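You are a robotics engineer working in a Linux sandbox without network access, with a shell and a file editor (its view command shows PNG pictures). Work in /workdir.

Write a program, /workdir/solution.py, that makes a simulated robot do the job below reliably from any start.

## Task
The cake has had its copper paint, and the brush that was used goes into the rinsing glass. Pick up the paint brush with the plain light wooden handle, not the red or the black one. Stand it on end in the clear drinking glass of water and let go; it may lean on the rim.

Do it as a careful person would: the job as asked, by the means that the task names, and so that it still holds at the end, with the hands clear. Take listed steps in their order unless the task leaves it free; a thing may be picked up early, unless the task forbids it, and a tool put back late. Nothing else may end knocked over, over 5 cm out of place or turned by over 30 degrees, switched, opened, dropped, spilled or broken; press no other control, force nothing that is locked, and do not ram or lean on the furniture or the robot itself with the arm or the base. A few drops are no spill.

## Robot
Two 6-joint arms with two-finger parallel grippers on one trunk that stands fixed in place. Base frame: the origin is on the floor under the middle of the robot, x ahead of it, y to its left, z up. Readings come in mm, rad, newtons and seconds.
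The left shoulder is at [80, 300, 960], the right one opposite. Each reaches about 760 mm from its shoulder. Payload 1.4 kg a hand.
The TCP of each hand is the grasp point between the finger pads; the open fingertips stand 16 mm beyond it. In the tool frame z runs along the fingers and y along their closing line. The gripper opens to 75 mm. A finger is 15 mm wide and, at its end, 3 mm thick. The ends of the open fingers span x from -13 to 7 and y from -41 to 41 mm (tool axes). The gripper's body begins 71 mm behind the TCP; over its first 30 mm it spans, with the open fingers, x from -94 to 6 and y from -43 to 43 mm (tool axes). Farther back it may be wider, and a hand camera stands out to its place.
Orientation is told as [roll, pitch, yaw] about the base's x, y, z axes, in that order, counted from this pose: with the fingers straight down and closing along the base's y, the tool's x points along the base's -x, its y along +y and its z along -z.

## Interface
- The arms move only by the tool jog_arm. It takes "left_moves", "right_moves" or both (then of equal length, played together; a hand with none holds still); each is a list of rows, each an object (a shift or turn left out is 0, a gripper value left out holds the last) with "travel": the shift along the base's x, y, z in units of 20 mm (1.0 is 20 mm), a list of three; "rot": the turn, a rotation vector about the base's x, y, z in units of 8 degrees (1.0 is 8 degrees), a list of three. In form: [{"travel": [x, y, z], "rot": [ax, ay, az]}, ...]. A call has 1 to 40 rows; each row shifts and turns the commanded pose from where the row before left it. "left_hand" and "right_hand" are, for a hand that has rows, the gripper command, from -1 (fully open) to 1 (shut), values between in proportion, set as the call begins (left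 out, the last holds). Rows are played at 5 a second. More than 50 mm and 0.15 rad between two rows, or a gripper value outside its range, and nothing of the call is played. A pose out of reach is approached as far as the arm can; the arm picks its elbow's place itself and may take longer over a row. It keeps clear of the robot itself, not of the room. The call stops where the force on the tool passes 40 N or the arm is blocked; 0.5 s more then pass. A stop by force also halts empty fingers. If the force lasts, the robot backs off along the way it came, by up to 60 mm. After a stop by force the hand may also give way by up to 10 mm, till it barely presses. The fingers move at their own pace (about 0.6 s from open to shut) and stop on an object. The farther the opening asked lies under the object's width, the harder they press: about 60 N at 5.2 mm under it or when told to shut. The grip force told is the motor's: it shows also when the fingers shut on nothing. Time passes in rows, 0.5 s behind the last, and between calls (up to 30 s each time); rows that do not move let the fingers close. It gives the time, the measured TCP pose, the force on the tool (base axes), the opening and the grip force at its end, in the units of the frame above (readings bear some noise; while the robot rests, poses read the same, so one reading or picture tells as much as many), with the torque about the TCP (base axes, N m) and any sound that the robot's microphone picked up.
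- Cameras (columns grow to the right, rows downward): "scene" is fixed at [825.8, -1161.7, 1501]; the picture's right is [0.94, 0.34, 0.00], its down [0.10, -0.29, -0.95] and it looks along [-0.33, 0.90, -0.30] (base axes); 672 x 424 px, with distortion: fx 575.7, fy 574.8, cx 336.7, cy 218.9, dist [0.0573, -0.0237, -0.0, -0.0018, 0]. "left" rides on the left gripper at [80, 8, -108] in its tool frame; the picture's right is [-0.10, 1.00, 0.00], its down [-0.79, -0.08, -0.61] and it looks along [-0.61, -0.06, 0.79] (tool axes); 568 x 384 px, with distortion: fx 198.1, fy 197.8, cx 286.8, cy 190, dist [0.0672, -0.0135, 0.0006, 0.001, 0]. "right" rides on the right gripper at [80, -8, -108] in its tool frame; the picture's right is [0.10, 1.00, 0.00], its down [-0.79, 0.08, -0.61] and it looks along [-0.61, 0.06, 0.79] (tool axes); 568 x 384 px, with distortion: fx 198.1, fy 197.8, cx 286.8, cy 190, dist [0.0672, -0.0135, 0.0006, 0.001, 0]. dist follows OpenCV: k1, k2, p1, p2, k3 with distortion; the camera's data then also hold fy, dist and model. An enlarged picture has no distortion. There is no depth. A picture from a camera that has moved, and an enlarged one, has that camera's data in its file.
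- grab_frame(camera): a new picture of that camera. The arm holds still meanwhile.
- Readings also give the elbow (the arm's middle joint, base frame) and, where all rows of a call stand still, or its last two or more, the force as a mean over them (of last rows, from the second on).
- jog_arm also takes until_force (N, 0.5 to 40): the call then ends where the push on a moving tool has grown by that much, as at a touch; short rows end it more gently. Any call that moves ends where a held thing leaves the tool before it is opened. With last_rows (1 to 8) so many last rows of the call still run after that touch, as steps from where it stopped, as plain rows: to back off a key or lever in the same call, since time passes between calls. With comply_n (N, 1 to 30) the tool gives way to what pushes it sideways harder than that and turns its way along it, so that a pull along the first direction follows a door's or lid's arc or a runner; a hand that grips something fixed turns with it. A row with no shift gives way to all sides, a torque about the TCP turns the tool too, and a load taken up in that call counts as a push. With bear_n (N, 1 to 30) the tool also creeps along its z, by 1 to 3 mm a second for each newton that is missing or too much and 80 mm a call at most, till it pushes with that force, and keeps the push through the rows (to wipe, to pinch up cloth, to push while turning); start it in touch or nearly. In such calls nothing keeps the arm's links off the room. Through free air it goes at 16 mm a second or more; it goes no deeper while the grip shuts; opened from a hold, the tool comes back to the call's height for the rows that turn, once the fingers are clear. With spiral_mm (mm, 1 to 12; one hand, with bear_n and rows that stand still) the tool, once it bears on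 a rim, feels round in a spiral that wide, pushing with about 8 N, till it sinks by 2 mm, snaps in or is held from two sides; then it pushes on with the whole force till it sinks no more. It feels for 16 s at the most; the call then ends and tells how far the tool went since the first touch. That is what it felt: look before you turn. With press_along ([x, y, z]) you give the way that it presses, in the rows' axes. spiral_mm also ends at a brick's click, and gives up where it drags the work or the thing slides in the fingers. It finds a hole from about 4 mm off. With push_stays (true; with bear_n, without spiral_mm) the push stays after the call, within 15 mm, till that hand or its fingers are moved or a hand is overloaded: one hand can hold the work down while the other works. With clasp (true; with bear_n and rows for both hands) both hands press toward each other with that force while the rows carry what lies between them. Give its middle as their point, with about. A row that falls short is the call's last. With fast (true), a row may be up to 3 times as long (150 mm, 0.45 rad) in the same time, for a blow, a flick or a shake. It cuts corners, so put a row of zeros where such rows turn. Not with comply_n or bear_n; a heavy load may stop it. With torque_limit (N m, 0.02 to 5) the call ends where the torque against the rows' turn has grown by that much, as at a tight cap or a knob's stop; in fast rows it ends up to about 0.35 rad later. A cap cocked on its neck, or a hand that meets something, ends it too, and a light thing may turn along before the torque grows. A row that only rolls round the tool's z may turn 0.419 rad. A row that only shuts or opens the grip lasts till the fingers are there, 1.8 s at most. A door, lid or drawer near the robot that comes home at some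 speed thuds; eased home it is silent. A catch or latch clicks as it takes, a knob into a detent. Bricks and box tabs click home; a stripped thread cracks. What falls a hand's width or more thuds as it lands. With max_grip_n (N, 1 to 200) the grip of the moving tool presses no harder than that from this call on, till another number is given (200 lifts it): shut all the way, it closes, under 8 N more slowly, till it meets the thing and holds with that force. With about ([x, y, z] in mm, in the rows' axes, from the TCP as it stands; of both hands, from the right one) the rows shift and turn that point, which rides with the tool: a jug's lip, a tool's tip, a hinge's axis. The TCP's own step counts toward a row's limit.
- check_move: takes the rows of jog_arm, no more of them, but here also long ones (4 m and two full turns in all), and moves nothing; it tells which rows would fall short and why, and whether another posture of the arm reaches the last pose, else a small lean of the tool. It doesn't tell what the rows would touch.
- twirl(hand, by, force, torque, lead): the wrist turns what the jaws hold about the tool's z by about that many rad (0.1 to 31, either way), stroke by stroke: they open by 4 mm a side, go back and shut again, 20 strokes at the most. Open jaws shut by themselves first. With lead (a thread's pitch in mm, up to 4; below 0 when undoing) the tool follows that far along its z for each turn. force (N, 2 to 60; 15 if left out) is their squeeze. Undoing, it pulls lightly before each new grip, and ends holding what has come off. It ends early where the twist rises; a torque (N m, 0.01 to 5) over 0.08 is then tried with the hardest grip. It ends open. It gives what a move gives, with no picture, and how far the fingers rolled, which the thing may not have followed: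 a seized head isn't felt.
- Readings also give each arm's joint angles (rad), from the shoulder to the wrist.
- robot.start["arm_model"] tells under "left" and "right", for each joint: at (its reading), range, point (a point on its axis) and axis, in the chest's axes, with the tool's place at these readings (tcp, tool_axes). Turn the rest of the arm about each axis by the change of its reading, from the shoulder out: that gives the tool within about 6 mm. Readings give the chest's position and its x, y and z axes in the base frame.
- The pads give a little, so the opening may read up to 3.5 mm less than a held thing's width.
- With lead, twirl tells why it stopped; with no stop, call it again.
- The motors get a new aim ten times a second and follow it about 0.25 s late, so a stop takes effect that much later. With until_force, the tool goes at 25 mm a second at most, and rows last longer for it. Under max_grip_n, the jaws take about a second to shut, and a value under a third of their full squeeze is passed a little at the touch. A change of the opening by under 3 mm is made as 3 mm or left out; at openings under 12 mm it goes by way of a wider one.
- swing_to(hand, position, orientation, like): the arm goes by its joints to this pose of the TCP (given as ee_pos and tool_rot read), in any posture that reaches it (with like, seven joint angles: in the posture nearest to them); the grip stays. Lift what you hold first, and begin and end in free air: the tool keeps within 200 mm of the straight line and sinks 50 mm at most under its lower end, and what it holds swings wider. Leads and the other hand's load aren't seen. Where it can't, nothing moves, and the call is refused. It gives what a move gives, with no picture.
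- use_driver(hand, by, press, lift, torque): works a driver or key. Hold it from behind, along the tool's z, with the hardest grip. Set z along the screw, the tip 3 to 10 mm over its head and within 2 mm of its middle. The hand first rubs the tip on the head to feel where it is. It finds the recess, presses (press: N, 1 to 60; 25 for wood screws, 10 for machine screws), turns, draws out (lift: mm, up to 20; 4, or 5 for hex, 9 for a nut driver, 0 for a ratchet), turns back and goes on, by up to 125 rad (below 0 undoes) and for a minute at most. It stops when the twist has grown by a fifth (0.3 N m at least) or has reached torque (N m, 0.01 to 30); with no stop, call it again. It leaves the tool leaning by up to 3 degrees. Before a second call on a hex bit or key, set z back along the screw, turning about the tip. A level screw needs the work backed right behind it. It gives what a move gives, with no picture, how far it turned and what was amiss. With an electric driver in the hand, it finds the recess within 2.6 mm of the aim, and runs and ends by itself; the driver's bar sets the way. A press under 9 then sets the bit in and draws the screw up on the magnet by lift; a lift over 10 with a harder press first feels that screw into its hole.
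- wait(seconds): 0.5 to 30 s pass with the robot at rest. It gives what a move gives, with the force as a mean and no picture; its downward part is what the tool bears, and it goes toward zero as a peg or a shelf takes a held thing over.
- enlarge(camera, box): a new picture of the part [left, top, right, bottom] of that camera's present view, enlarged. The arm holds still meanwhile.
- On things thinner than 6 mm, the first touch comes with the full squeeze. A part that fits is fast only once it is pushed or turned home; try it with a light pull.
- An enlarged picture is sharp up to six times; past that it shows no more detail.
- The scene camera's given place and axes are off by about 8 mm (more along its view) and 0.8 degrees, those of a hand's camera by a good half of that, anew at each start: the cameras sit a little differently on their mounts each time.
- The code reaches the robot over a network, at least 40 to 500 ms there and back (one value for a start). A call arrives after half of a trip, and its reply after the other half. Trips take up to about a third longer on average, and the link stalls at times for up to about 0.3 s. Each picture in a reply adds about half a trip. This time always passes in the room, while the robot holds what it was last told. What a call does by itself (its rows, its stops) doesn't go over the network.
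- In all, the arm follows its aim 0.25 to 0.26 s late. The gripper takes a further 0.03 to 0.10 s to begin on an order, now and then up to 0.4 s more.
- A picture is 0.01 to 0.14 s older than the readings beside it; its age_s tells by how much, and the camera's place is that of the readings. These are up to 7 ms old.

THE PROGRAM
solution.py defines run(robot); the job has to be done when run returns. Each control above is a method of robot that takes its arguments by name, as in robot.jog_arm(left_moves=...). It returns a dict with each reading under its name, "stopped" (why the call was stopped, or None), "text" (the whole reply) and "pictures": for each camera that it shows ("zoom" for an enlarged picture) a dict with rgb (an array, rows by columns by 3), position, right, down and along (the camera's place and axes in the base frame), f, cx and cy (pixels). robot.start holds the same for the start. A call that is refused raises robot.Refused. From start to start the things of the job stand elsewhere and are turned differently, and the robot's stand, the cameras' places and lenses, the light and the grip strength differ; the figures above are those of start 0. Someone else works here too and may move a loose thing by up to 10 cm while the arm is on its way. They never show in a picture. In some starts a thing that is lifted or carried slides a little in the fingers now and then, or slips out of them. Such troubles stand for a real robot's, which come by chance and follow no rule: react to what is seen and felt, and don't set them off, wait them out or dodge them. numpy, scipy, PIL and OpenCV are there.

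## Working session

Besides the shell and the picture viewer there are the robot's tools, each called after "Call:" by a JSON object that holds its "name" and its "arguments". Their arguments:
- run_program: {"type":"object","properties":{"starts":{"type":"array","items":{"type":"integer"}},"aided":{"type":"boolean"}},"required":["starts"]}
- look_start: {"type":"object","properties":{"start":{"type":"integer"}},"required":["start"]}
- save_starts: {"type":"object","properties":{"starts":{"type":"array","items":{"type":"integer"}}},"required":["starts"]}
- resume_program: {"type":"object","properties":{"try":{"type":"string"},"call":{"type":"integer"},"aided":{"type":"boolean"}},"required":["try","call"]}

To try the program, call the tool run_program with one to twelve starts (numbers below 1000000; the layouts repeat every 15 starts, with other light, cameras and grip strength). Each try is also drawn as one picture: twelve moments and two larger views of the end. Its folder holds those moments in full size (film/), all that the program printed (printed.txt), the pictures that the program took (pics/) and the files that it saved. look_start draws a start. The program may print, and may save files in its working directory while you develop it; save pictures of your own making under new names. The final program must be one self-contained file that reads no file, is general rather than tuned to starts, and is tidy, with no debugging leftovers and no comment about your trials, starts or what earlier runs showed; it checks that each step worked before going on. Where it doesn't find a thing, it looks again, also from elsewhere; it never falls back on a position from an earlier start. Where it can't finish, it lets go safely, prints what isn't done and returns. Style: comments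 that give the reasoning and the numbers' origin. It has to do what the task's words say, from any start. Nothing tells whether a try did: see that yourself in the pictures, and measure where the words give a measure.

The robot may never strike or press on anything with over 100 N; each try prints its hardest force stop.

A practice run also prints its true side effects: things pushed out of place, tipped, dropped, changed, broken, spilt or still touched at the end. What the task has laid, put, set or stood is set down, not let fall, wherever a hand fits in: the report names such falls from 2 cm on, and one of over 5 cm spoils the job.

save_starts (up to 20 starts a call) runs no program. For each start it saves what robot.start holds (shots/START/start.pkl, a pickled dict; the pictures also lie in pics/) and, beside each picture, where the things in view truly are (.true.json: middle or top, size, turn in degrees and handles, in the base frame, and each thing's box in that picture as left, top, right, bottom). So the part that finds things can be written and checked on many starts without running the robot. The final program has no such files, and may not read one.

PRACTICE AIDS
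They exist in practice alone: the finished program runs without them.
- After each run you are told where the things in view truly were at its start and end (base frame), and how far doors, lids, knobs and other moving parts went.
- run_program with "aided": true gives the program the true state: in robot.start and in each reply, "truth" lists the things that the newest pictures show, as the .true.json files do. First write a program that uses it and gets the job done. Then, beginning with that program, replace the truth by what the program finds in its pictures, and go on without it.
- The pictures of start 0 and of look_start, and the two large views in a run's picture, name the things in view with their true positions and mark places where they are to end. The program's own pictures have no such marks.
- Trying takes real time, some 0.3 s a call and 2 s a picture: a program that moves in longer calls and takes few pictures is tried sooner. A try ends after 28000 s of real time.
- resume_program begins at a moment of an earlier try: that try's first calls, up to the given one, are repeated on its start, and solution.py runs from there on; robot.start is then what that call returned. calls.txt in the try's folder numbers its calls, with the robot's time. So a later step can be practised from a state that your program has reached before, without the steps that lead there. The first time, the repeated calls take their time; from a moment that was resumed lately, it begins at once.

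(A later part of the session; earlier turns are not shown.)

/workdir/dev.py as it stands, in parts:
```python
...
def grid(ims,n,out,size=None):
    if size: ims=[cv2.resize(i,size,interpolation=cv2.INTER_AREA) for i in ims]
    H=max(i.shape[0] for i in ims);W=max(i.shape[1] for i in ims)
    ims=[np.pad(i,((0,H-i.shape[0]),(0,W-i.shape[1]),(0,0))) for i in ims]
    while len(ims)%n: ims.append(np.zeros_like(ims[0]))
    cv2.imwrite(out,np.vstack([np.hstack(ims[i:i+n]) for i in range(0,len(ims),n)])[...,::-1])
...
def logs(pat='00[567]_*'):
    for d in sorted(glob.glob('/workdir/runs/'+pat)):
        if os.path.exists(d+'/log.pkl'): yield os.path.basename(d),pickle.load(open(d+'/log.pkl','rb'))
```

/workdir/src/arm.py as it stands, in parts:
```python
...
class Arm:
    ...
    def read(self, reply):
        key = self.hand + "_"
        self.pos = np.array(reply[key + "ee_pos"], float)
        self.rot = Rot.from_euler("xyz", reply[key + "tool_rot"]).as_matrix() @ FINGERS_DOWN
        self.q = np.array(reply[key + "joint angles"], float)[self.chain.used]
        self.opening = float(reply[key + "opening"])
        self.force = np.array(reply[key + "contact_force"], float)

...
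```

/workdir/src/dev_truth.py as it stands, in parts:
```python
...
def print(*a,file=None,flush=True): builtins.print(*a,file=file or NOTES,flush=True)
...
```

```bash
cd /workdir; ls; for f in head kin cam plan arm; do echo "#### $f"; cat src/$f.py; done
```

```text
dev.py
pics
runs
shots
solution.py
src
start0
t1.py
t2.py
t3.py
t4.py
t5.py
t6.py
tab.py
#### head
from collections import namedtuple
from itertools import product

import cv2
import numpy as np
from scipy.ndimage import gaussian_filter1d, uniform_filter1d
from scipy.optimize import least_squares
from scipy.spatial.transform import Rotation as Rot

# Sizes of the room's things, in mm.
COUNTER = 914.0          # a standard 36 inch worktop; the fingertips feel for it before a grip
GLASS_R = 40.0           # the tumbler's outer radius at the rim
RIM = COUNTER + 92.0
GLASS_FLOOR = COUNTER + 10.0
BRUSH_R = 4.0
BRUSH_LEN = 172.0        # bristle tip to the end of the handle
LYING = COUNTER + BRUSH_R

UP = np.array([0.0, 0.0, 1.0])
FINGERS_DOWN = np.diag([-1.0, 1.0, -1.0])   # tool axes at roll = pitch = yaw = 0
#### kin


# ---------------------------------------------------------------- geometry

def unit(v):
    v = np.asarray(v, float)
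    return v / np.linalg.norm(v, axis=-1, keepdims=True)


def level(heading):
    """The level unit vector of a heading in degrees."""
    return np.array([np.cos(np.radians(heading)), np.sin(np.radians(heading)), 0.0])


def bearing(v):
    return np.degrees(np.arctan2(v[1], v[0]))


def turn(axis, degrees):
    """Rotation matrix about a unit axis; a stack of them for an array of angles."""
    return Rot.from_rotvec(np.multiply.outer(np.radians(degrees), np.asarray(axis, float))).as_matrix()


def rotvec(matrix):
    return Rot.from_matrix(matrix).as_rotvec()


def tool_axes(heading, pitch):
    """Fingers down, then raised by pitch toward the heading (degrees)."""
    return turn(UP, heading) @ turn((0, 1, 0), -pitch) @ FINGERS_DOWN


def between(a, b, part):
    """The pose that lies this part of the way from pose a to pose b."""
    rot = Rot.from_rotvec(part * rotvec(b[1] @ a[1].T)).as_matrix() @ a[1]
    return a[0] + part * (b[0] - a[0]), rot


class Chain:
    """One arm's kinematics, from robot.start["arm_model"].

    The arm is a turntable, three parallel hinges and a wrist whose two axes cross,
    so each pose has one elbow-up posture, and that comes in closed form.
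    """

    def __init__(self, start, hand):
        model = start["arm_model"][hand]
        origin = np.array(start["chest position"], float)
        chest = np.array(start["chest axes"], float).T
        self.used = [i for i, axis in enumerate(model["axis"]) if np.linalg.norm(axis) > 0.5]
        self.low, self.high = np.array(model["range"])[self.used].T
        self.at = np.array(model["at"])[self.used]
        self.points = origin + np.array(model["point"])[self.used] @ chest.T
        self.axes = unit(np.array(model["axis"])[self.used] @ chest.T)
        self.tcp = origin + chest @ model["tcp"]
        self.tool = Rot.from_matrix(chest @ np.array(model["tool_axes"]).T).as_matrix()

        self.base = self.points[0]
        wrist = self.points[5] + self.axes[5] * ((self.points[4] - self.points[5]) @ self.axes[5])
        self.wrist = self.tool.T @ (wrist - self.tcp)
        out = level(bearing(wrist - self.base))
        # In the arm's upright plane a point is written as reach + i * height.
        flat = [complex((p - self.base) @ out, (p - self.base)[2]) for p in (*self.points[1:4], wrist)]
        self.shoulder, self.links = flat[0], np.diff(flat)
        side = np.cross(UP, out)
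        self.signs = np.sign([self.axes[0] @ UP, *(self.axes[1:4] @ side),
                              np.cross(self.axes[4], self.tool[:, 2]) @ side,
                              self.axes[5] @ self.tool[:, 2]])
        self.zero = self.at - self.signs * self.angles(self.tcp, self.tool)

    def angles(self, pos, rot):
        """The six joints' geometric angles for poses (stacks allowed); NaN beyond the reach."""
        x, z = rot[..., 0], rot[..., 2]
        wrist = pos + rot @ self.wrist - self.base
        out = unit(wrist * (1.0, 1.0, 0.0))
        side = np.cross(UP, out)
        upper, fore, last = np.abs(self.links)
        pitch = np.arctan2(z[..., 2], np.sum(z * out, -1))
        span = np.sum(wrist * out, -1) + 1j * wrist[..., 2] - last * np.exp(1j * pitch) - self.shoulder
        with np.errstate(invalid="ignore"):
            bend = np.arccos((np.abs(span) ** 2 - upper ** 2 - fore ** 2) / (2 * upper * fore))
        lift = np.angle(span) + np.arctan2(fore * np.sin(bend), upper + fore * np.cos(bend))
        belly = unit(np.cross(side, z))   # where the tool's x points with the wrist unrolled
        roll = np.arctan2(np.sum(np.cross(belly, x) * z, -1), np.sum(belly * x, -1))
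        return np.stack([np.arctan2(out[..., 1], out[..., 0]), -lift, bend, lift - bend - pitch,
                         np.arcsin(np.clip(np.sum(z * side, -1), -1, 1)), roll], -1)

    def inverse(self, pos, rot):
        return self.zero + self.signs * self.angles(pos, rot)

    def margin(self, pos, rot):
        """Distance (rad) of the poses from the nearest joint limit; below 0 when out of reach."""
        q = self.inverse(pos, rot)
        return np.nan_to_num(np.minimum(q - self.low, self.high - q).min(-1), nan=-9.0)

    def forward(self, q):
        """TCP and tool axes for a stack of postures."""
        pos, rot = self.tcp, self.tool
        for point, axis, angle in zip(self.points[::-1], self.axes[::-1], (q - self.at).T[::-1]):
            step = turn(axis, np.degrees(angle))
            pos, rot = point + np.einsum("...ij,...j->...i", step, pos - point), step @ rot
        return pos, rot
#### cam


# ---------------------------------------------------------------- pictures

class View:
    """A picture with its camera's pose and lens."""

    def __init__(self, picture, camera):
        self.camera = camera
        self.rgb = np.asarray(picture["rgb"])
        self.height, self.width = self.rgb.shape[:2]
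        self.position = np.array(picture["position"], float)
        axes = np.array([picture["right"], picture["down"], picture["along"]], float).T
        self.axes = Rot.from_matrix(axes).as_matrix()
        self.f = np.array([picture["f"], picture.get("fy") or picture["f"]], float)
        self.centre = np.array([picture["cx"], picture["cy"]], float)
        dist = picture.get("dist")
        self.dist = np.zeros(5) if dist is None else np.array(dist, float)

        # Ratios of the colour channels don't change with the light. The room is mostly
        # white and grey, so the brighter half of the picture gives the camera's cast.
        logs = np.log(cv2.GaussianBlur(self.rgb.astype(np.float32), (0, 0), 0.7) + 10.0)
        self.light = logs.mean(2)
        bright = self.light >= np.median(self.light)
        self.red, self.yellow = (ratio - np.median(ratio[bright]) for ratio in
                                 (logs[..., 0] - logs[..., 1], logs[..., 1] - logs[..., 2]))

    def project(self, points, fix=None):
        """Pixels of base-frame points, far outside the picture for those behind the lens.

        fix corrects the camera's pose: a shift in mm and a rotation vector in degrees.
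        """
        position, axes = self.position, self.axes
        if fix is not None:
            position, axes = position + fix[:3], turn(fix[3:], 1.0) @ axes
        local = (np.asarray(points, float) - position) @ axes
        depth = np.maximum(local[..., 2], 1e-3)
        x, y = local[..., 0] / depth, local[..., 1] / depth
        r2 = np.minimum(x * x + y * y, 4.0)   # the lens polynomial folds back beyond the corners
        k1, k2, p1, p2, k3 = self.dist
        gain = 1.0 + r2 * (k1 + r2 * (k2 + r2 * k3))
        u = x * gain + 2 * p1 * x * y + p2 * (r2 + 2 * x * x)
        v = y * gain + 2 * p2 * x * y + p1 * (r2 + 2 * y * y)
        pixels = np.stack([u, v], -1) * self.f + self.centre
        return np.where(local[..., 2:] > 10.0, np.clip(pixels, -9999.0, 9999.0), -9999.0)

    def rays(self, pixels):
        """Unit directions (base frame) through the pixels."""
        pixels = np.asarray(pixels, float)
        flat = ((pixels - self.centre) / self.f).reshape(-1, 1, 2)
        flat = cv2.undistortPoints(flat, np.eye(3), self.dist).reshape(-1, 2)
        rays = np.c_[flat, np.ones(len(flat))] @ self.axes.T
        rays /= np.linalg.norm(rays, axis=1, keepdims=True)
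        return rays.reshape(pixels.shape[:-1] + (3,))

    def on_level(self, pixels, z):
        """Where the pixels' rays meet the level plane at height z."""
        rays = self.rays(pixels)
        return self.position + rays * ((z - self.position[2]) / rays[..., 2:])

    def scale(self, point):
        """Pixels a millimetre at a point."""
        return self.f[0] / max((point - self.position) @ self.axes[:, 2], 20.0)

    def shows(self, pixels, border=0.0):
        return np.all((pixels >= border) & (pixels <= np.array([self.width, self.height]) - 1 - border), -1)


def sample(image, pixels):
    """The image's values at a two-dimensional array of pixels."""
    return cv2.remap(image, pixels.astype(np.float32), None, cv2.INTER_LINEAR,
                     borderMode=cv2.BORDER_REPLICATE)
#### plan


# ---------------------------------------------------------------- planning

# A brush is its bristle tip and the unit vector from there up the handle.
Brush = namedtuple("Brush", "tip axis")
# A grip: the TCP's pose, its distance from the tip, and whether it can stand the brush up.
Grasp = namedtuple("Grasp", "cost arm pos rot station direct")

PINCH = np.array([-3.0, 0.0, 11.0])   # tool frame: mid-finger, a handle's radius from the tips
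PICK_OPENING = 32.0                   # leaves 12 mm a side round the handle
HOVER = 45.0                          # the close look is taken from this far back along the fingers
LEAN = 24.0                           # degrees; brings the handle within about 12 mm of the rim
ENTRY = RIM + 25.0                    # height of the bristle tip before it goes in


def brush_points(brush, count=12):
    return brush.tip + np.outer(np.linspace(0.0, BRUSH_LEN, count), brush.axis)


def into_tool(brush, pos, rot):
    return Brush(rot.T @ (brush.tip - pos), rot.T @ brush.axis)


def from_tool(held, pos, rot):
    return Brush(pos + rot @ held.tip, rot @ held.axis)


def hand_outline(opening):
    """Points round the fingers, the body, the motor and the camera (tool frame)."""
    half = opening / 2
    # Cross-sections as z, least x, most x, half width: the data sheet's spans, and the
    # fingers' taper as the cameras show it.
    cuts = np.array([(16, -13, 7, half + 3), (-10, -25, 7, half + 10), (-40, -60, 7, half + 26),
                     (-70, -94, 7, max(half + 30, 55)), (-100, -94, 7, 55), (-140, -75, -11, 32)])
    points = [(x, y, z) for x in (72, 104) for y in (-22, 0, 22) for z in (-102, -134)]
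    for z in (16, 3, -10, -25, -40, -55, -70, -100, -140):
        back, front, wide = (np.interp(-z, -cuts[:, 0], cuts[:, i]) for i in (1, 2, 3))
        points += [(x, y, z) for x in np.linspace(back, front, 3) for y in (-wide, 0, wide)]
    return np.array(points, float)


def placed(points, pos, rot):
    """Tool-frame points in the base frame, for one pose or a stack of them."""
    return pos[..., None, :] + np.einsum("...ij,kj->...ki", rot, points)


def gap_to(points, obstacles):
    """Least distance of the points from upright cylinders given as (x, y, radius, top)."""
    gaps = []
    for x, y, radius, top in obstacles:
        aside = np.hypot(points[..., 0] - x, points[..., 1] - y) - radius
        above = points[..., 2] - top
        gaps.append(np.where(above > 0, np.hypot(np.maximum(aside, 0), above), aside).min(-1))
    return np.min(gaps, 0)


def shortfall(value, wanted, scale):
    """A cost that is zero once the value is as large as wanted."""
    return (np.maximum(wanted - value, 0.0) / scale) ** 2


def tip_in_glass(glass, axis, z):
    """Where the tip belongs at height z: 6 mm to the lean's side at the rim, 6 mm off it below."""
    side = unit(axis * (1.0, 1.0, 0.0))
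    return np.r_[glass[:2], z] + side * np.interp(z, (GLASS_FLOOR, RIM), (-12.0, 6.0))


def plan_stand(arm, held, glass):
    """Cost and tool axes for standing the held brush in the glass.

    The fingers point away from the arm's base, with the camera under them. The brush had
    best lean away from the hand, which can then draw back without meeting it; a glass at
    the end of the reach calls for another side.
    """
    heading = bearing(glass - arm.chain.base)
    across = unit(np.cross(held.axis, np.cross((0.0, 1.0, 0.0), held.axis)))
    inside = np.c_[held.axis, across, np.cross(held.axis, across)]
    outline = hand_outline(PICK_OPENING)
    best = (np.inf, None)
    for toward, swerve in product(range(-135, 181, 45), (0, -15, 15)):
        axis = np.cos(np.radians(LEAN)) * UP + np.sin(np.radians(LEAN)) * level(heading + toward)
        side = unit(np.cross(axis, np.cross(level(heading + swerve + 90), axis)))
        rot = np.c_[axis, side, np.cross(axis, side)] @ inside.T
        stops = np.array([tip_in_glass(glass, axis, z) for z in (ENTRY, GLASS_FLOOR)]) - rot @ held.tip
        margin = arm.chain.margin(stops + 15.0 * level(heading), np.array([rot, rot])).min()
        hand = placed(outline, stops[1], rot)
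        gap = min(gap_to(hand, [(*glass[:2], GLASS_R, RIM)]), hand[:, 2].min() - COUNTER)
        if margin > 0.05 and gap > 12.0:
            cost = (shortfall(gap, 35.0, 12.0) + shortfall(margin, 0.4, 0.4) + 0.5 * abs(toward) / 180
                    + (swerve / 30) ** 2 + shortfall(-abs(heading), -35.0, 15.0))
            best = min(best, (cost, rot), key=lambda option: option[0])
    return best


def grasp_options(arm, brush, obstacles, slants, rolls, stations, flip):
    """Reachable grips across the handle as (cost, pos, rot, slant, station).

    Straight down the hand reaches only 430 mm, so it may slant along the handle and roll
    round it. Roll is the worse: it lifts one fingertip off the counter.
    """
    x = brush.axis * (1.0 if flip else -1.0)
    upright = np.c_[x, np.cross(-UP, x), -UP]
    slant, roll, station = (g.ravel() for g in np.meshgrid(slants, rolls, stations))
    rot = turn(x, roll) @ turn(upright[:, 1], slant) @ upright
    pos = brush.tip + np.outer(station, brush.axis) - rot @ PINCH
    margin = np.minimum(arm.chain.margin(pos + 12.0 * UP, rot),
                        arm.chain.margin(pos - HOVER * rot[:, :, 2], rot))
    keep = margin > 0.06
    slant, roll, station, rot, pos, margin = (a[keep] for a in (slant, roll, station, rot, pos, margin))
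    hand = placed(hand_outline(PICK_OPENING), pos, rot)
    gap = gap_to(hand, obstacles)
    body = hand[:, hand_outline(PICK_OPENING)[:, 2] < -30, 2].min(-1) - COUNTER
    cost = ((roll / 10.0) ** 2 + (slant / 25.0) ** 2 + shortfall(margin, 0.25, 0.15)
            + shortfall(gap, 30.0, 10.0) + shortfall(body, 30.0, 10.0))
    return [option for option, fits in zip(zip(cost, pos, rot, slant, station), (gap > 5) & (body > 12))
            if fits]


def direct_grasp(arms, brush, glass, obstacles, stand_costs, coarse=False):
    """The best grip from which the brush can be stood up, or None.

    The bristles must point to the camera's side of the hand, which is the lower side once
    the fingers are level, and the grip must be 116 mm or more from the tip to stay over the rim.
    """
    best = None
    for arm in arms:
        grid = ((0, 10), (0,), (138,)) if coarse else (range(-20, 26, 5), range(-25, 26, 5), (116, 127, 138))
        for cost, pos, rot, slant, station in grasp_options(arm, brush, obstacles, *grid, flip=False):
            cost += ((138 - station) / 25.0) ** 2
            if best is None or cost < best.cost:
                key = (arm.hand, slant, station)
                if key not in stand_costs:
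                    stand_costs[key] = plan_stand(arm, into_tool(brush, pos, rot), glass)[0]
                cost += stand_costs[key]
                if cost < (best.cost if best else np.inf):
                    best = Grasp(cost, arm, pos, rot, station, True)
    return best


def plan_grasp(arms, brush, glass, obstacles, detour):
    """The best grip, counting a set-down and second grip as costing detour; or None."""
    options = [direct_grasp(arms, brush, glass, obstacles, {})]
    for arm, flip in product(arms, (False, True)):
        for cost, pos, rot, _, station in grasp_options(arm, brush, obstacles, range(-40, 31, 5),
                                                        range(-35, 36, 5), range(60, 151, 15), flip):
            cost += detour + ((station - 95) / 50.0) ** 2
            options.append(Grasp(cost, arm, pos, rot, station, False))
    return min(filter(None, options), key=lambda grasp: grasp.cost, default=None)


def plan_set_down(arms, grasp, brush, glass, obstacles, room):
    """A pose that lays the gripped brush where a direct grip is easy, or None.

    room(points) tells how far the points are from anything but bare counter.
    """
    held = into_tool(brush, grasp.pos, grasp.rot)
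    middle = brush.tip + BRUSH_LEN / 2 * brush.axis
    outline = hand_outline(PICK_OPENING)
    stand_costs, best = {}, (np.inf, None)
    moves = product(range(-160, 161, 20), range(-160, 161, 20), range(-150, 151, 15))
    for effort, dx, dy, angle in sorted((np.hypot(dx, dy) / 120 + abs(angle) / 120, dx, dy, angle)
                                        for dx, dy, angle in moves):
        if effort > best[0]:
            break
        spin = turn(UP, angle)
        pos, rot = middle + (dx, dy, 0.0) + spin @ (grasp.pos - middle), spin @ grasp.rot
        if grasp.arm.chain.margin(pos - HOVER * rot[:, 2], rot) < 0.08 or grasp.arm.chain.margin(pos, rot) < 0.08:
            continue
        laid = from_tool(held, pos, rot)
        gap = min(room(brush_points(laid)), gap_to(brush_points(laid), obstacles) - 20.0,
                  gap_to(placed(outline, pos, rot), obstacles))
        again = gap > 15.0 and direct_grasp(arms, laid, glass, obstacles, stand_costs, coarse=True)
        if again:
            cost = effort + again.cost + shortfall(gap, 50.0, 25.0)
            best = min(best, (cost, (pos, rot)), key=lambda option: option[0])
    return best[1]


def plan_route(arm, goal, obstacles, held=None):
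    """Poses from where the arm is to the goal, by its joints, clear of obstacles and counter.

    The variants arch the path by drawing the shoulder back, and swing early or late.
    """
    chain = arm.chain
    start = chain.inverse(arm.aim_pos, arm.aim_rot) if chain.margin(arm.aim_pos, arm.aim_rot) > 0 else arm.q
    end = chain.inverse(*goal)
    points = hand_outline(PICK_OPENING)
    if held:
        points = np.vstack([points, brush_points(held)])
    t = np.linspace(0.0, 1.0, 25)[:, None]
    best = (np.inf, None)
    for arch, swing, roll in product((0.0, 0.12, 0.25, 0.4), (1.0, 0.5, 2.0), (1.0, 0.5, 2.0)):
        timing = np.array([swing, 1.0, 1.0, 1.0, roll, roll])
        pace = np.where(timing < 1, 1 - (1 - t) ** (1 / timing), t ** timing)
        q = start + (end - start) * pace
        q[:, 1] -= chain.signs[1] * arch * np.sin(np.pi * t[:, 0])
        pos, rot = chain.forward(np.clip(q, chain.low, chain.high))
        swept = placed(points, pos, rot)
        gap, height = gap_to(swept, obstacles), swept[..., 2].min(-1) - COUNTER
        cost = (shortfall(gap.min(), min(45.0, gap[0], gap[-1]), 8.0) + 3.0 * arch
                + shortfall(height.min(), min(30.0, height[0], height[-1]), 4.0)
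                + 0.2 * (swing != 1) + 0.2 * (roll != 1))
        if held:   # stay over the counter, so that a brush that slips out doesn't reach the floor
            ahead = swept[:, -12:, 0].mean(-1)
            cost += shortfall(ahead.min(), min(ahead[0], ahead[-1]), 25.0)
        if cost < best[0]:
            best = (cost, list(zip(pos[1:-1], rot[1:-1])) + [goal])
    return best[1]
#### arm


class Stopped(Exception):
    """A move ended before its last row."""


class Arm:
    """Absolute moves on top of jog_arm, whose rows count from the pose last commanded."""

    def __init__(self, robot, hand):
        self.robot, self.hand = robot, hand
        self.side = 1.0 if hand == "left" else -1.0
        self.chain = Chain(robot.start, hand)
        self.read(robot.start)
        self.aim_pos, self.aim_rot = self.pos, self.rot

    def read(self, reply):
        key = self.hand + "_"
        self.pos = np.array(reply[key + "ee_pos"], float)
        self.rot = Rot.from_euler("xyz", reply[key + "tool_rot"]).as_matrix() @ FINGERS_DOWN
        self.q = np.array(reply[key + "joint angles"], float)[self.chain.used]
        self.opening = float(reply[key + "opening"])
        self.force = np.array(reply[key + "contact_force"], float)

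    def play(self, poses, opening=None):
        """Send the poses as rows; opening in mm, 0 to squeeze."""
        for first in range(0, len(poses), 40):
            rows = []
            for pos, rot in poses[first:first + 40]:
                rows.append({"travel": ((pos - self.aim_pos) / 20.0).tolist(),
                             "rot": (rotvec(rot @ self.aim_rot.T) / np.radians(8.0)).tolist()})
                self.aim_pos, self.aim_rot = pos, rot
            order = {self.hand + "_moves": rows}
            if opening is not None:
                order[self.hand + "_hand"] = float(1.0 - 2.0 * opening / 75.0)
            reply = self.robot.jog_arm(**order)
            self.read(reply)
            DBG(reply, self)
            if reply["stopped"]:
                # After a stop the commanded pose is put back to where the tool got.
                self.aim_pos, self.aim_rot = self.pos, self.rot
                raise Stopped(reply["stopped"])

    def follow(self, path, speed=24.0, opening=None):
        """Run through closely spaced poses at up to speed mm a row, easing in and out."""
        path = [(self.aim_pos, self.aim_rot)] + list(path)
        # A turn counts as the arc of a point 220 mm out, the length of the hand.
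        steps = [max(np.linalg.norm(b[0] - a[0]), 220.0 * np.linalg.norm(rotvec(b[1] @ a[1].T)), 1e-6)
                 for a, b in zip(path, path[1:])]
        marks = np.r_[0.0, np.cumsum(steps)]
        count = int(np.ceil(marks[-1] / speed)) + 2
        pace = np.minimum(np.minimum(np.arange(1, count + 1), np.arange(count, 0, -1)), 2.0)
        poses = []
        for mark in np.cumsum(pace) / pace.sum() * marks[-1]:
            i = min(max(np.searchsorted(marks, mark), 1), len(steps))
            poses.append(between(path[i - 1], path[i], (mark - marks[i - 1]) / steps[i - 1]))
        self.play(poses, opening)

    def go(self, pos, rot=None, speed=12.0, opening=None):
        """A straight move of the commanded pose."""
        self.follow([(np.array(pos, float), self.aim_rot if rot is None else rot)], speed, opening)

    def shift(self, step, speed=12.0, opening=None):
        self.go(self.aim_pos + step, None, speed, opening)

    def grip(self, opening):
        self.play([(self.aim_pos, self.aim_rot)] * 4, opening)
```

```bash
cd /workdir; for f in job dev_truth; do echo "#### $f"; cat src/$f.py; done; echo "#### dev.py"; cat dev.py; ls runs
```

```text
#### job


# ---------------------------------------------------------------- the job

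class Retry(Exception):
    """A step didn't work; the job starts over with a new look at the counter."""


class Job:
    def __init__(self, robot):
        self.robot = robot
        self.arms = [Arm(robot, "left"), Arm(robot, "right")]
        self.eyes = Eyes(robot)
        self.glass = None

    @property
    def obstacles(self):
        return [(0.0, 0.0, 0.0, 0.0)] if self.glass is None else [(*self.glass[:2], GLASS_R, RIM)]

    def travel(self, arm, pos, rot, held=None, opening=None):
        route = plan_route(arm, (pos, rot), self.obstacles, held)
        arm.follow(route, 18.0 if held else 26.0, opening)

    def park(self, arm, heading=45.0, pitch=38.0):
        """Raise the hand at its own side, its camera on the counter; heading counts inward."""
        if arm.pos[2] < COUNTER + 40.0:
            arm.go(np.r_[arm.pos[:2], COUNTER + 60.0], speed=20.0)
        self.travel(arm, np.array([330.0, arm.side * 280.0, 1160.0]),
                    tool_axes(-arm.side * heading, pitch))

    def gaze(self, arm):
        """Turn a parked hand so that its camera has the glass, and the air above it, in view."""
        pos = np.array([330.0, arm.side * 280.0, 1160.0])
        eye = np.array([225.0, arm.side * 340.0, 1170.0])
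        sight = np.r_[self.glass[:2], RIM] - eye
        # The camera looks 38 degrees up from the fingers, which hide all above its axis.
        dip = np.degrees(np.arctan2(-sight[2], np.hypot(*sight[:2])))
        self.travel(arm, pos, tool_axes(bearing(sight), 90.0 - dip + 27.0 - 38.0))

    def feel_down(self, arm, deepest):
        """Lower the fingertips till they bear on the counter.

        Joint friction swamps the force reading, but the arm is a soft spring: in touch, the
        command goes on down and the tool stays.
        """
        heights = [arm.pos[2]]
        while arm.pos[2] > deepest:
            arm.play([(arm.aim_pos - step * UP, arm.aim_rot) for step in (2.0, 4.0)])
            heights.append(arm.pos[2])
            if len(heights) > 2 and heights[-3] - heights[-1] < 2.5 or arm.force[2] > 18.0:
                return

    def pick(self, grasp, brush):
        """Take the brush; returns it in the tool's frame."""
        arm = grasp.arm
        held = into_tool(brush, grasp.pos, grasp.rot)
        pos, rot = grasp.pos, grasp.rot
        self.travel(arm, pos - HOVER * rot[:, 2], rot, opening=PICK_OPENING)
        for height in (18.0, 12.0):
            seen = self.eyes.brush_below(arm, brush)
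            if seen is None:
                raise Retry("the brush isn't under the hand")
            spin = turn(UP, (bearing(seen.axis) - bearing(brush.axis) + 180.0) % 360.0 - 180.0)
            pos, rot, brush = seen.tip + spin @ (pos - brush.tip), spin @ rot, seen
            trail = (arm.aim_pos - arm.pos) * (1.0, 1.0, 0.0) if height < 18.0 else 0.0
            arm.go(pos + height * UP + trail, rot)
        self.feel_down(arm, pos[2] - 12.0)
        arm.grip(16.0)
        arm.shift(-2.0 * UP)
        arm.grip(0.0)
        DBG2('closed', self, arm, held)
        arm.go(pos + 15.0 * UP, speed=8.0)
        arm.go(pos - HOVER * rot[:, 2])
        DBG2('lifted', self, arm, held)
        self.check_grip(arm)
        return held

    def check_grip(self, arm):
        if not 2.5 < arm.opening < 12.0:
            raise Retry("the brush isn't in the fingers")

    def set_down(self, arm, held, pos, rot):
        self.travel(arm, pos - HOVER * rot[:, 2], rot, held)
        self.check_grip(arm)
        arm.go(pos + 12.0 * UP)
        self.feel_down(arm, pos[2] - 10.0)
        arm.grip(PICK_OPENING)
        arm.go(pos + 15.0 * UP)
        arm.go(pos - HOVER * rot[:, 2])

    def stand(self, arm, held):
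        watcher = self.arms[arm is self.arms[0]]
        self.gaze(watcher)
        _, rot = plan_stand(arm, held, self.glass)
        back = -level(bearing(self.glass - arm.chain.base))

        def aim(z):
            return tip_in_glass(self.glass, rot @ held.axis, z) - rot @ held.tip

        def look(tag):
            self.check_grip(arm)
            DBG2(tag, self, arm, held)
            self.glass, brush = self.eyes.brush_over_glass(watcher, self.glass, from_tool(held, arm.pos, arm.rot), tag)
            return into_tool(brush, arm.pos, arm.rot)

        self.travel(arm, aim(ENTRY + 30.0) + 100.0 * back, rot, held)
        held = look('standoff')
        _, rot = plan_stand(arm, held, self.glass)
        arm.go(aim(ENTRY) + arm.aim_pos - arm.pos, rot)
        held = look('entry')
        arm.shift(aim(ENTRY) - arm.pos)
        arm.shift(aim(RIM - 25.0) - arm.pos)
        held = look('half')
        arm.shift(aim(GLASS_FLOOR + 2.0) - arm.pos, speed=8.0)
        DBG2('bottom', self, arm, held)
        arm.grip(PICK_OPENING)
        DBG2('released', self, arm, held)
        arm.shift(-50.0 * rot[:, 2] + 10.0 * UP)
        self.park(arm)
        DBG2('end', self, arm, held)
        self.eyes.brush_over_glass(watcher, self.glass, from_tool(held, arm.pos, arm.rot), 'end')

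    def run(self):
        detours = 0
        for _ in range(6):
            try:
                for arm in self.arms:
                    self.park(arm)
                self.glass, brush, room = self.eyes.survey()
                grasp = plan_grasp(self.arms, brush, self.glass, self.obstacles, 4.0 + 4.0 * detours)
                print('grasp', grasp.arm.hand, grasp.cost, grasp.direct, grasp.station, into_tool(brush, grasp.pos, grasp.rot).axis*100, grasp.rot[2, 1])
                if grasp.direct:
                    self.stand(grasp.arm, self.pick(grasp, brush))
                    return
                pose = plan_set_down(self.arms, grasp, brush, self.glass, self.obstacles, room)
                self.set_down(grasp.arm, self.pick(grasp, brush), *pose)
                detours += 1
            except (Retry, Stopped) as trouble:
                print(trouble)
                for arm in self.arms:
                    arm.grip(PICK_OPENING)
#### dev_truth

import pickle
np.set_printoptions(precision=1,suppress=True,linewidth=200)
LOG=[]; TR={}
import builtins
NOTES=open('notes.txt','w')
def print(*a,file=None,flush=True): builtins.print(*a,file=file or NOTES,flush=True)
OUT=open('moves.txt','w')
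def DBG(r,arm):
    print('      ',arm.hand[0],r['t'],arm.pos,'err',arm.pos-arm.aim_pos,np.degrees(rotvec(arm.rot@arm.aim_rot.T)),'F',arm.force,arm.opening,r['stopped'] or '',file=OUT,flush=True)
def truth(r):
    if any(x['name']=='wooden paint brush' for x in r.get('truth') or []): TR.pop('wooden paint brush bristles',None)
    for x in r.get('truth') or []: TR[x['name']]=x
def brush_of(T):
    b=T['wooden paint brush']; c=np.array(b['centre']); br=T.get('wooden paint brush bristles')
    if br: u=unit(np.array(br['pivot'])-c)
    else:
        h=b['foot_top_z'][1]-b['foot_top_z'][0]; e=np.radians(np.arange(0,88,.2)); e=e[np.argmin(np.abs(150*np.sin(e)+6.5*np.cos(e)-h))] if h>11 else 0
        u=level(b['yaw'])*np.cos(e)-UP*np.sin(e)
    return Brush(c+97*u,-u)
def tbrush(): return brush_of(TR)
def tglass(): return np.array(TR['rinsing glass']['centre'])
def grab(robot,cam,tag,extra=None):
    r=robot.grab_frame(camera=cam); truth(r); LOG.append((tag,cam,r['pictures'][cam],r.get('truth'),extra)); return View(r['pictures'][cam])
def zoom(robot,cam,v,P,tag,pad=45,extra=None):
    P=np.array(P,float); pts=(P[:,None]+pad*np.r_[np.eye(3),-np.eye(3)][None]).reshape(-1,3)
    px=v.project(pts); lo=np.maximum(px.min(0),0); hi=np.minimum(px.max(0),[v.width,v.height])
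    if (hi-lo).min()<10: return
    r=robot.enlarge(camera=cam,box=[int(lo[0]),int(lo[1]),int(hi[0]),int(hi[1])]); truth(r); LOG.append((tag+'_z',cam,r['pictures']['zoom'],r.get('truth'),extra))
def DBG2(tag,job,arm,held):
    grab(job.robot,arm.hand,'own_'+tag,dict(pos=arm.pos,rot=arm.rot,held=tuple(held)))
    b=tbrush(); h=into_tool(b,arm.pos,arm.rot)
    print(tag,file=OUT)
    if tag in ('closed','lifted','standoff','bottom','end'): print(tag,'tip',b.tip,'axis',b.axis*100,'glass',tglass(),'tip err in tool',h.tip-held.tip,'axis err',np.degrees(h.axis-held.axis),'open',arm.opening)
class Eyes:
    def __init__(s,robot): s.robot=robot; truth(robot.start)
    def survey(s):
        for cam in ('left','right','scene'):
            v=grab(s.robot,cam,'survey'); b=tbrush(); g=tglass()
            zoom(s.robot,cam,v,[b.tip,b.tip+172*b.axis],'survey_b',35); zoom(s.robot,cam,v,[g+[0,0,46],g-[0,0,46]],'survey_g',65)
        b=tbrush(); b=Brush(np.r_[b.tip[:2],LYING],unit(b.axis*(1,1,0)))
        edge=TR['top tool cabinet drawer']['centre'][0]-247
        return tglass(),b,lambda P:P[:,0].min()-edge
    def brush_below(s,arm,brush):
        grab(s.robot,arm.hand,'below',dict(pos=arm.pos,rot=arm.rot)); b=tbrush(); b=Brush(np.r_[b.tip[:2],LYING],unit(b.axis*(1,1,0)))
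        return b if np.linalg.norm(b.tip-brush.tip)<25 else None
    def brush_over_glass(s,watcher,glass,brush,tag):
        for cam in (watcher.hand,'scene'):
            v=grab(s.robot,cam,tag,dict(brush=tuple(brush))); b=tbrush(); g=tglass()
            zoom(s.robot,cam,v,[g,b.tip,b.tip+172*b.axis],tag,60,dict(brush=tuple(brush)))
        return tglass(),tbrush()
def run(robot):
    try: Job(robot).run()
    finally: pickle.dump(LOG,open('log.pkl','wb'))
#### dev.py
import pickle,json,glob,os
exec(open('/workdir/src/head.py').read()+open('/workdir/src/kin.py').read()+open('/workdir/src/cam.py').read())
np.set_printoptions(precision=2,suppress=True,linewidth=200)
def load(png):
    d=json.load(open(png[:-4]+'.json')); d['rgb']=cv2.imread(png)[...,::-1].copy(); return View(d,'scene')
def grid(ims,n,out,size=None):
    if size: ims=[cv2.resize(i,size,interpolation=cv2.INTER_AREA) for i in ims]
    H=max(i.shape[0] for i in ims);W=max(i.shape[1] for i in ims)
    ims=[np.pad(i,((0,H-i.shape[0]),(0,W-i.shape[1]),(0,0))) for i in ims]
    while len(ims)%n: ims.append(np.zeros_like(ims[0]))
    cv2.imwrite(out,np.vstack([np.hstack(ims[i:i+n]) for i in range(0,len(ims),n)])[...,::-1])
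def circle(c,r,z,n=60):
    a=np.linspace(0,2*np.pi,n); return np.c_[c[0]+r*np.cos(a),c[1]+r*np.sin(a),np.full(n,z)]
def draw(im,v,P,col=(255,0,255),s=1):
    p=(v.project(P)+0.5)*s-0.5
    cv2.polylines(im,[np.round(p*16).astype(np.int32)],False,col,1,cv2.LINE_AA,4)
exec(open('/workdir/src/plan.py').read()+open('/workdir/src/arm.py').read())
class FakeRobot:
    def __init__(s,n): s.start=pickle.load(open(f'/workdir/shots/{n}/start.pkl','rb'))
def true_start(n):
    T={t['name']:t for t in json.load(open(f'/workdir/shots/{n}/pics/000_scene.true.json'))['things']}
    b=T['wooden paint brush']; u=level(b['yaw']); return Brush(np.array(b['centre'])+97*u,-u),np.array(T['rinsing glass']['centre'])
def brush_of(truth):
    T={t['name']:t for t in truth}
    b=T.get('wooden paint brush')
    if b is None: return None
    c=np.array(b['centre']); br=T.get('wooden paint brush bristles')
    if br: u=unit(np.array(br['pivot'])-c)
    else:
        h=b['foot_top_z'][1]-b['foot_top_z'][0]; e=np.radians(np.arange(0,88,.2)); e=e[np.argmin(np.abs(150*np.sin(e)+6.5*np.cos(e)-h))] if h>11 else 0
        u=level(b['yaw'])*np.cos(e)-UP*np.sin(e)
    return Brush(c+97*u,-u)
def glass_of(truth):
    return next((np.array(t['centre']) for t in truth if t['name']=='rinsing glass'),None)
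def logs(pat='00[567]_*'):
    for d in sorted(glob.glob('/workdir/runs/'+pat)):
        if os.path.exists(d+'/log.pkl'): yield os.path.basename(d),pickle.load(open(d+'/log.pkl','rb'))
002_start1
003_start1
004_start2
005_start2
006_start1
006_start10
006_start3
006_start6
007_start0
007_start11
007_start12
007_start13
007_start14
007_start4
007_start5
007_start7
007_start8
007_start9
```

```bash
cd /workdir; cat > t7.py <<'E'
exec(open('dev.py').read())
import sys
name=sys.argv[1]
for d,L in logs(name):
    print(d,[(t,c) for t,c,_,_,_ in L][:60])
    ims=[]
    seen=set()
    for t,c,p,tr,e in L:
        if t in sys.argv[2].split(',') and (t,c) not in seen:
            seen.add((t,c)); ims.append(np.asarray(p['rgb']))
    grid(ims,3,'pics/a.png',(600,400))
E
python3 t7.py 007_start0 survey,survey_b_z,survey_g_z,below,standoff,standoff_z,entry_z,end_z
```

```text
007_start0 [('survey', 'left'), ('survey_b_z', 'left'), ('survey_g_z', 'left'), ('survey', 'right'), ('survey_b_z', 'right'), ('survey_g_z', 'right'), ('survey', 'scene'), ('survey_b_z', 'scene'), ('survey_g_z', 'scene'), ('below', 'right'), ('below', 'right'), ('own_closed', 'right'), ('own_lifted', 'right'), ('own_standoff', 'right'), ('standoff', 'left'), ('standoff_z', 'left'), ('standoff', 'scene'), ('standoff_z', 'scene'), ('own_entry', 'right'), ('entry', 'left'), ('entry_z', 'left'), ('entry', 'scene'), ('entry_z', 'scene'), ('own_half', 'right'), ('half', 'left'), ('half_z', 'left'), ('half', 'scene'), ('half_z', 'scene'), ('own_bottom', 'right'), ('own_released', 'right'), ('own_end', 'right'), ('end', 'left'), ('end_z', 'left'), ('end', 'scene'), ('end_z', 'scene')]
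```

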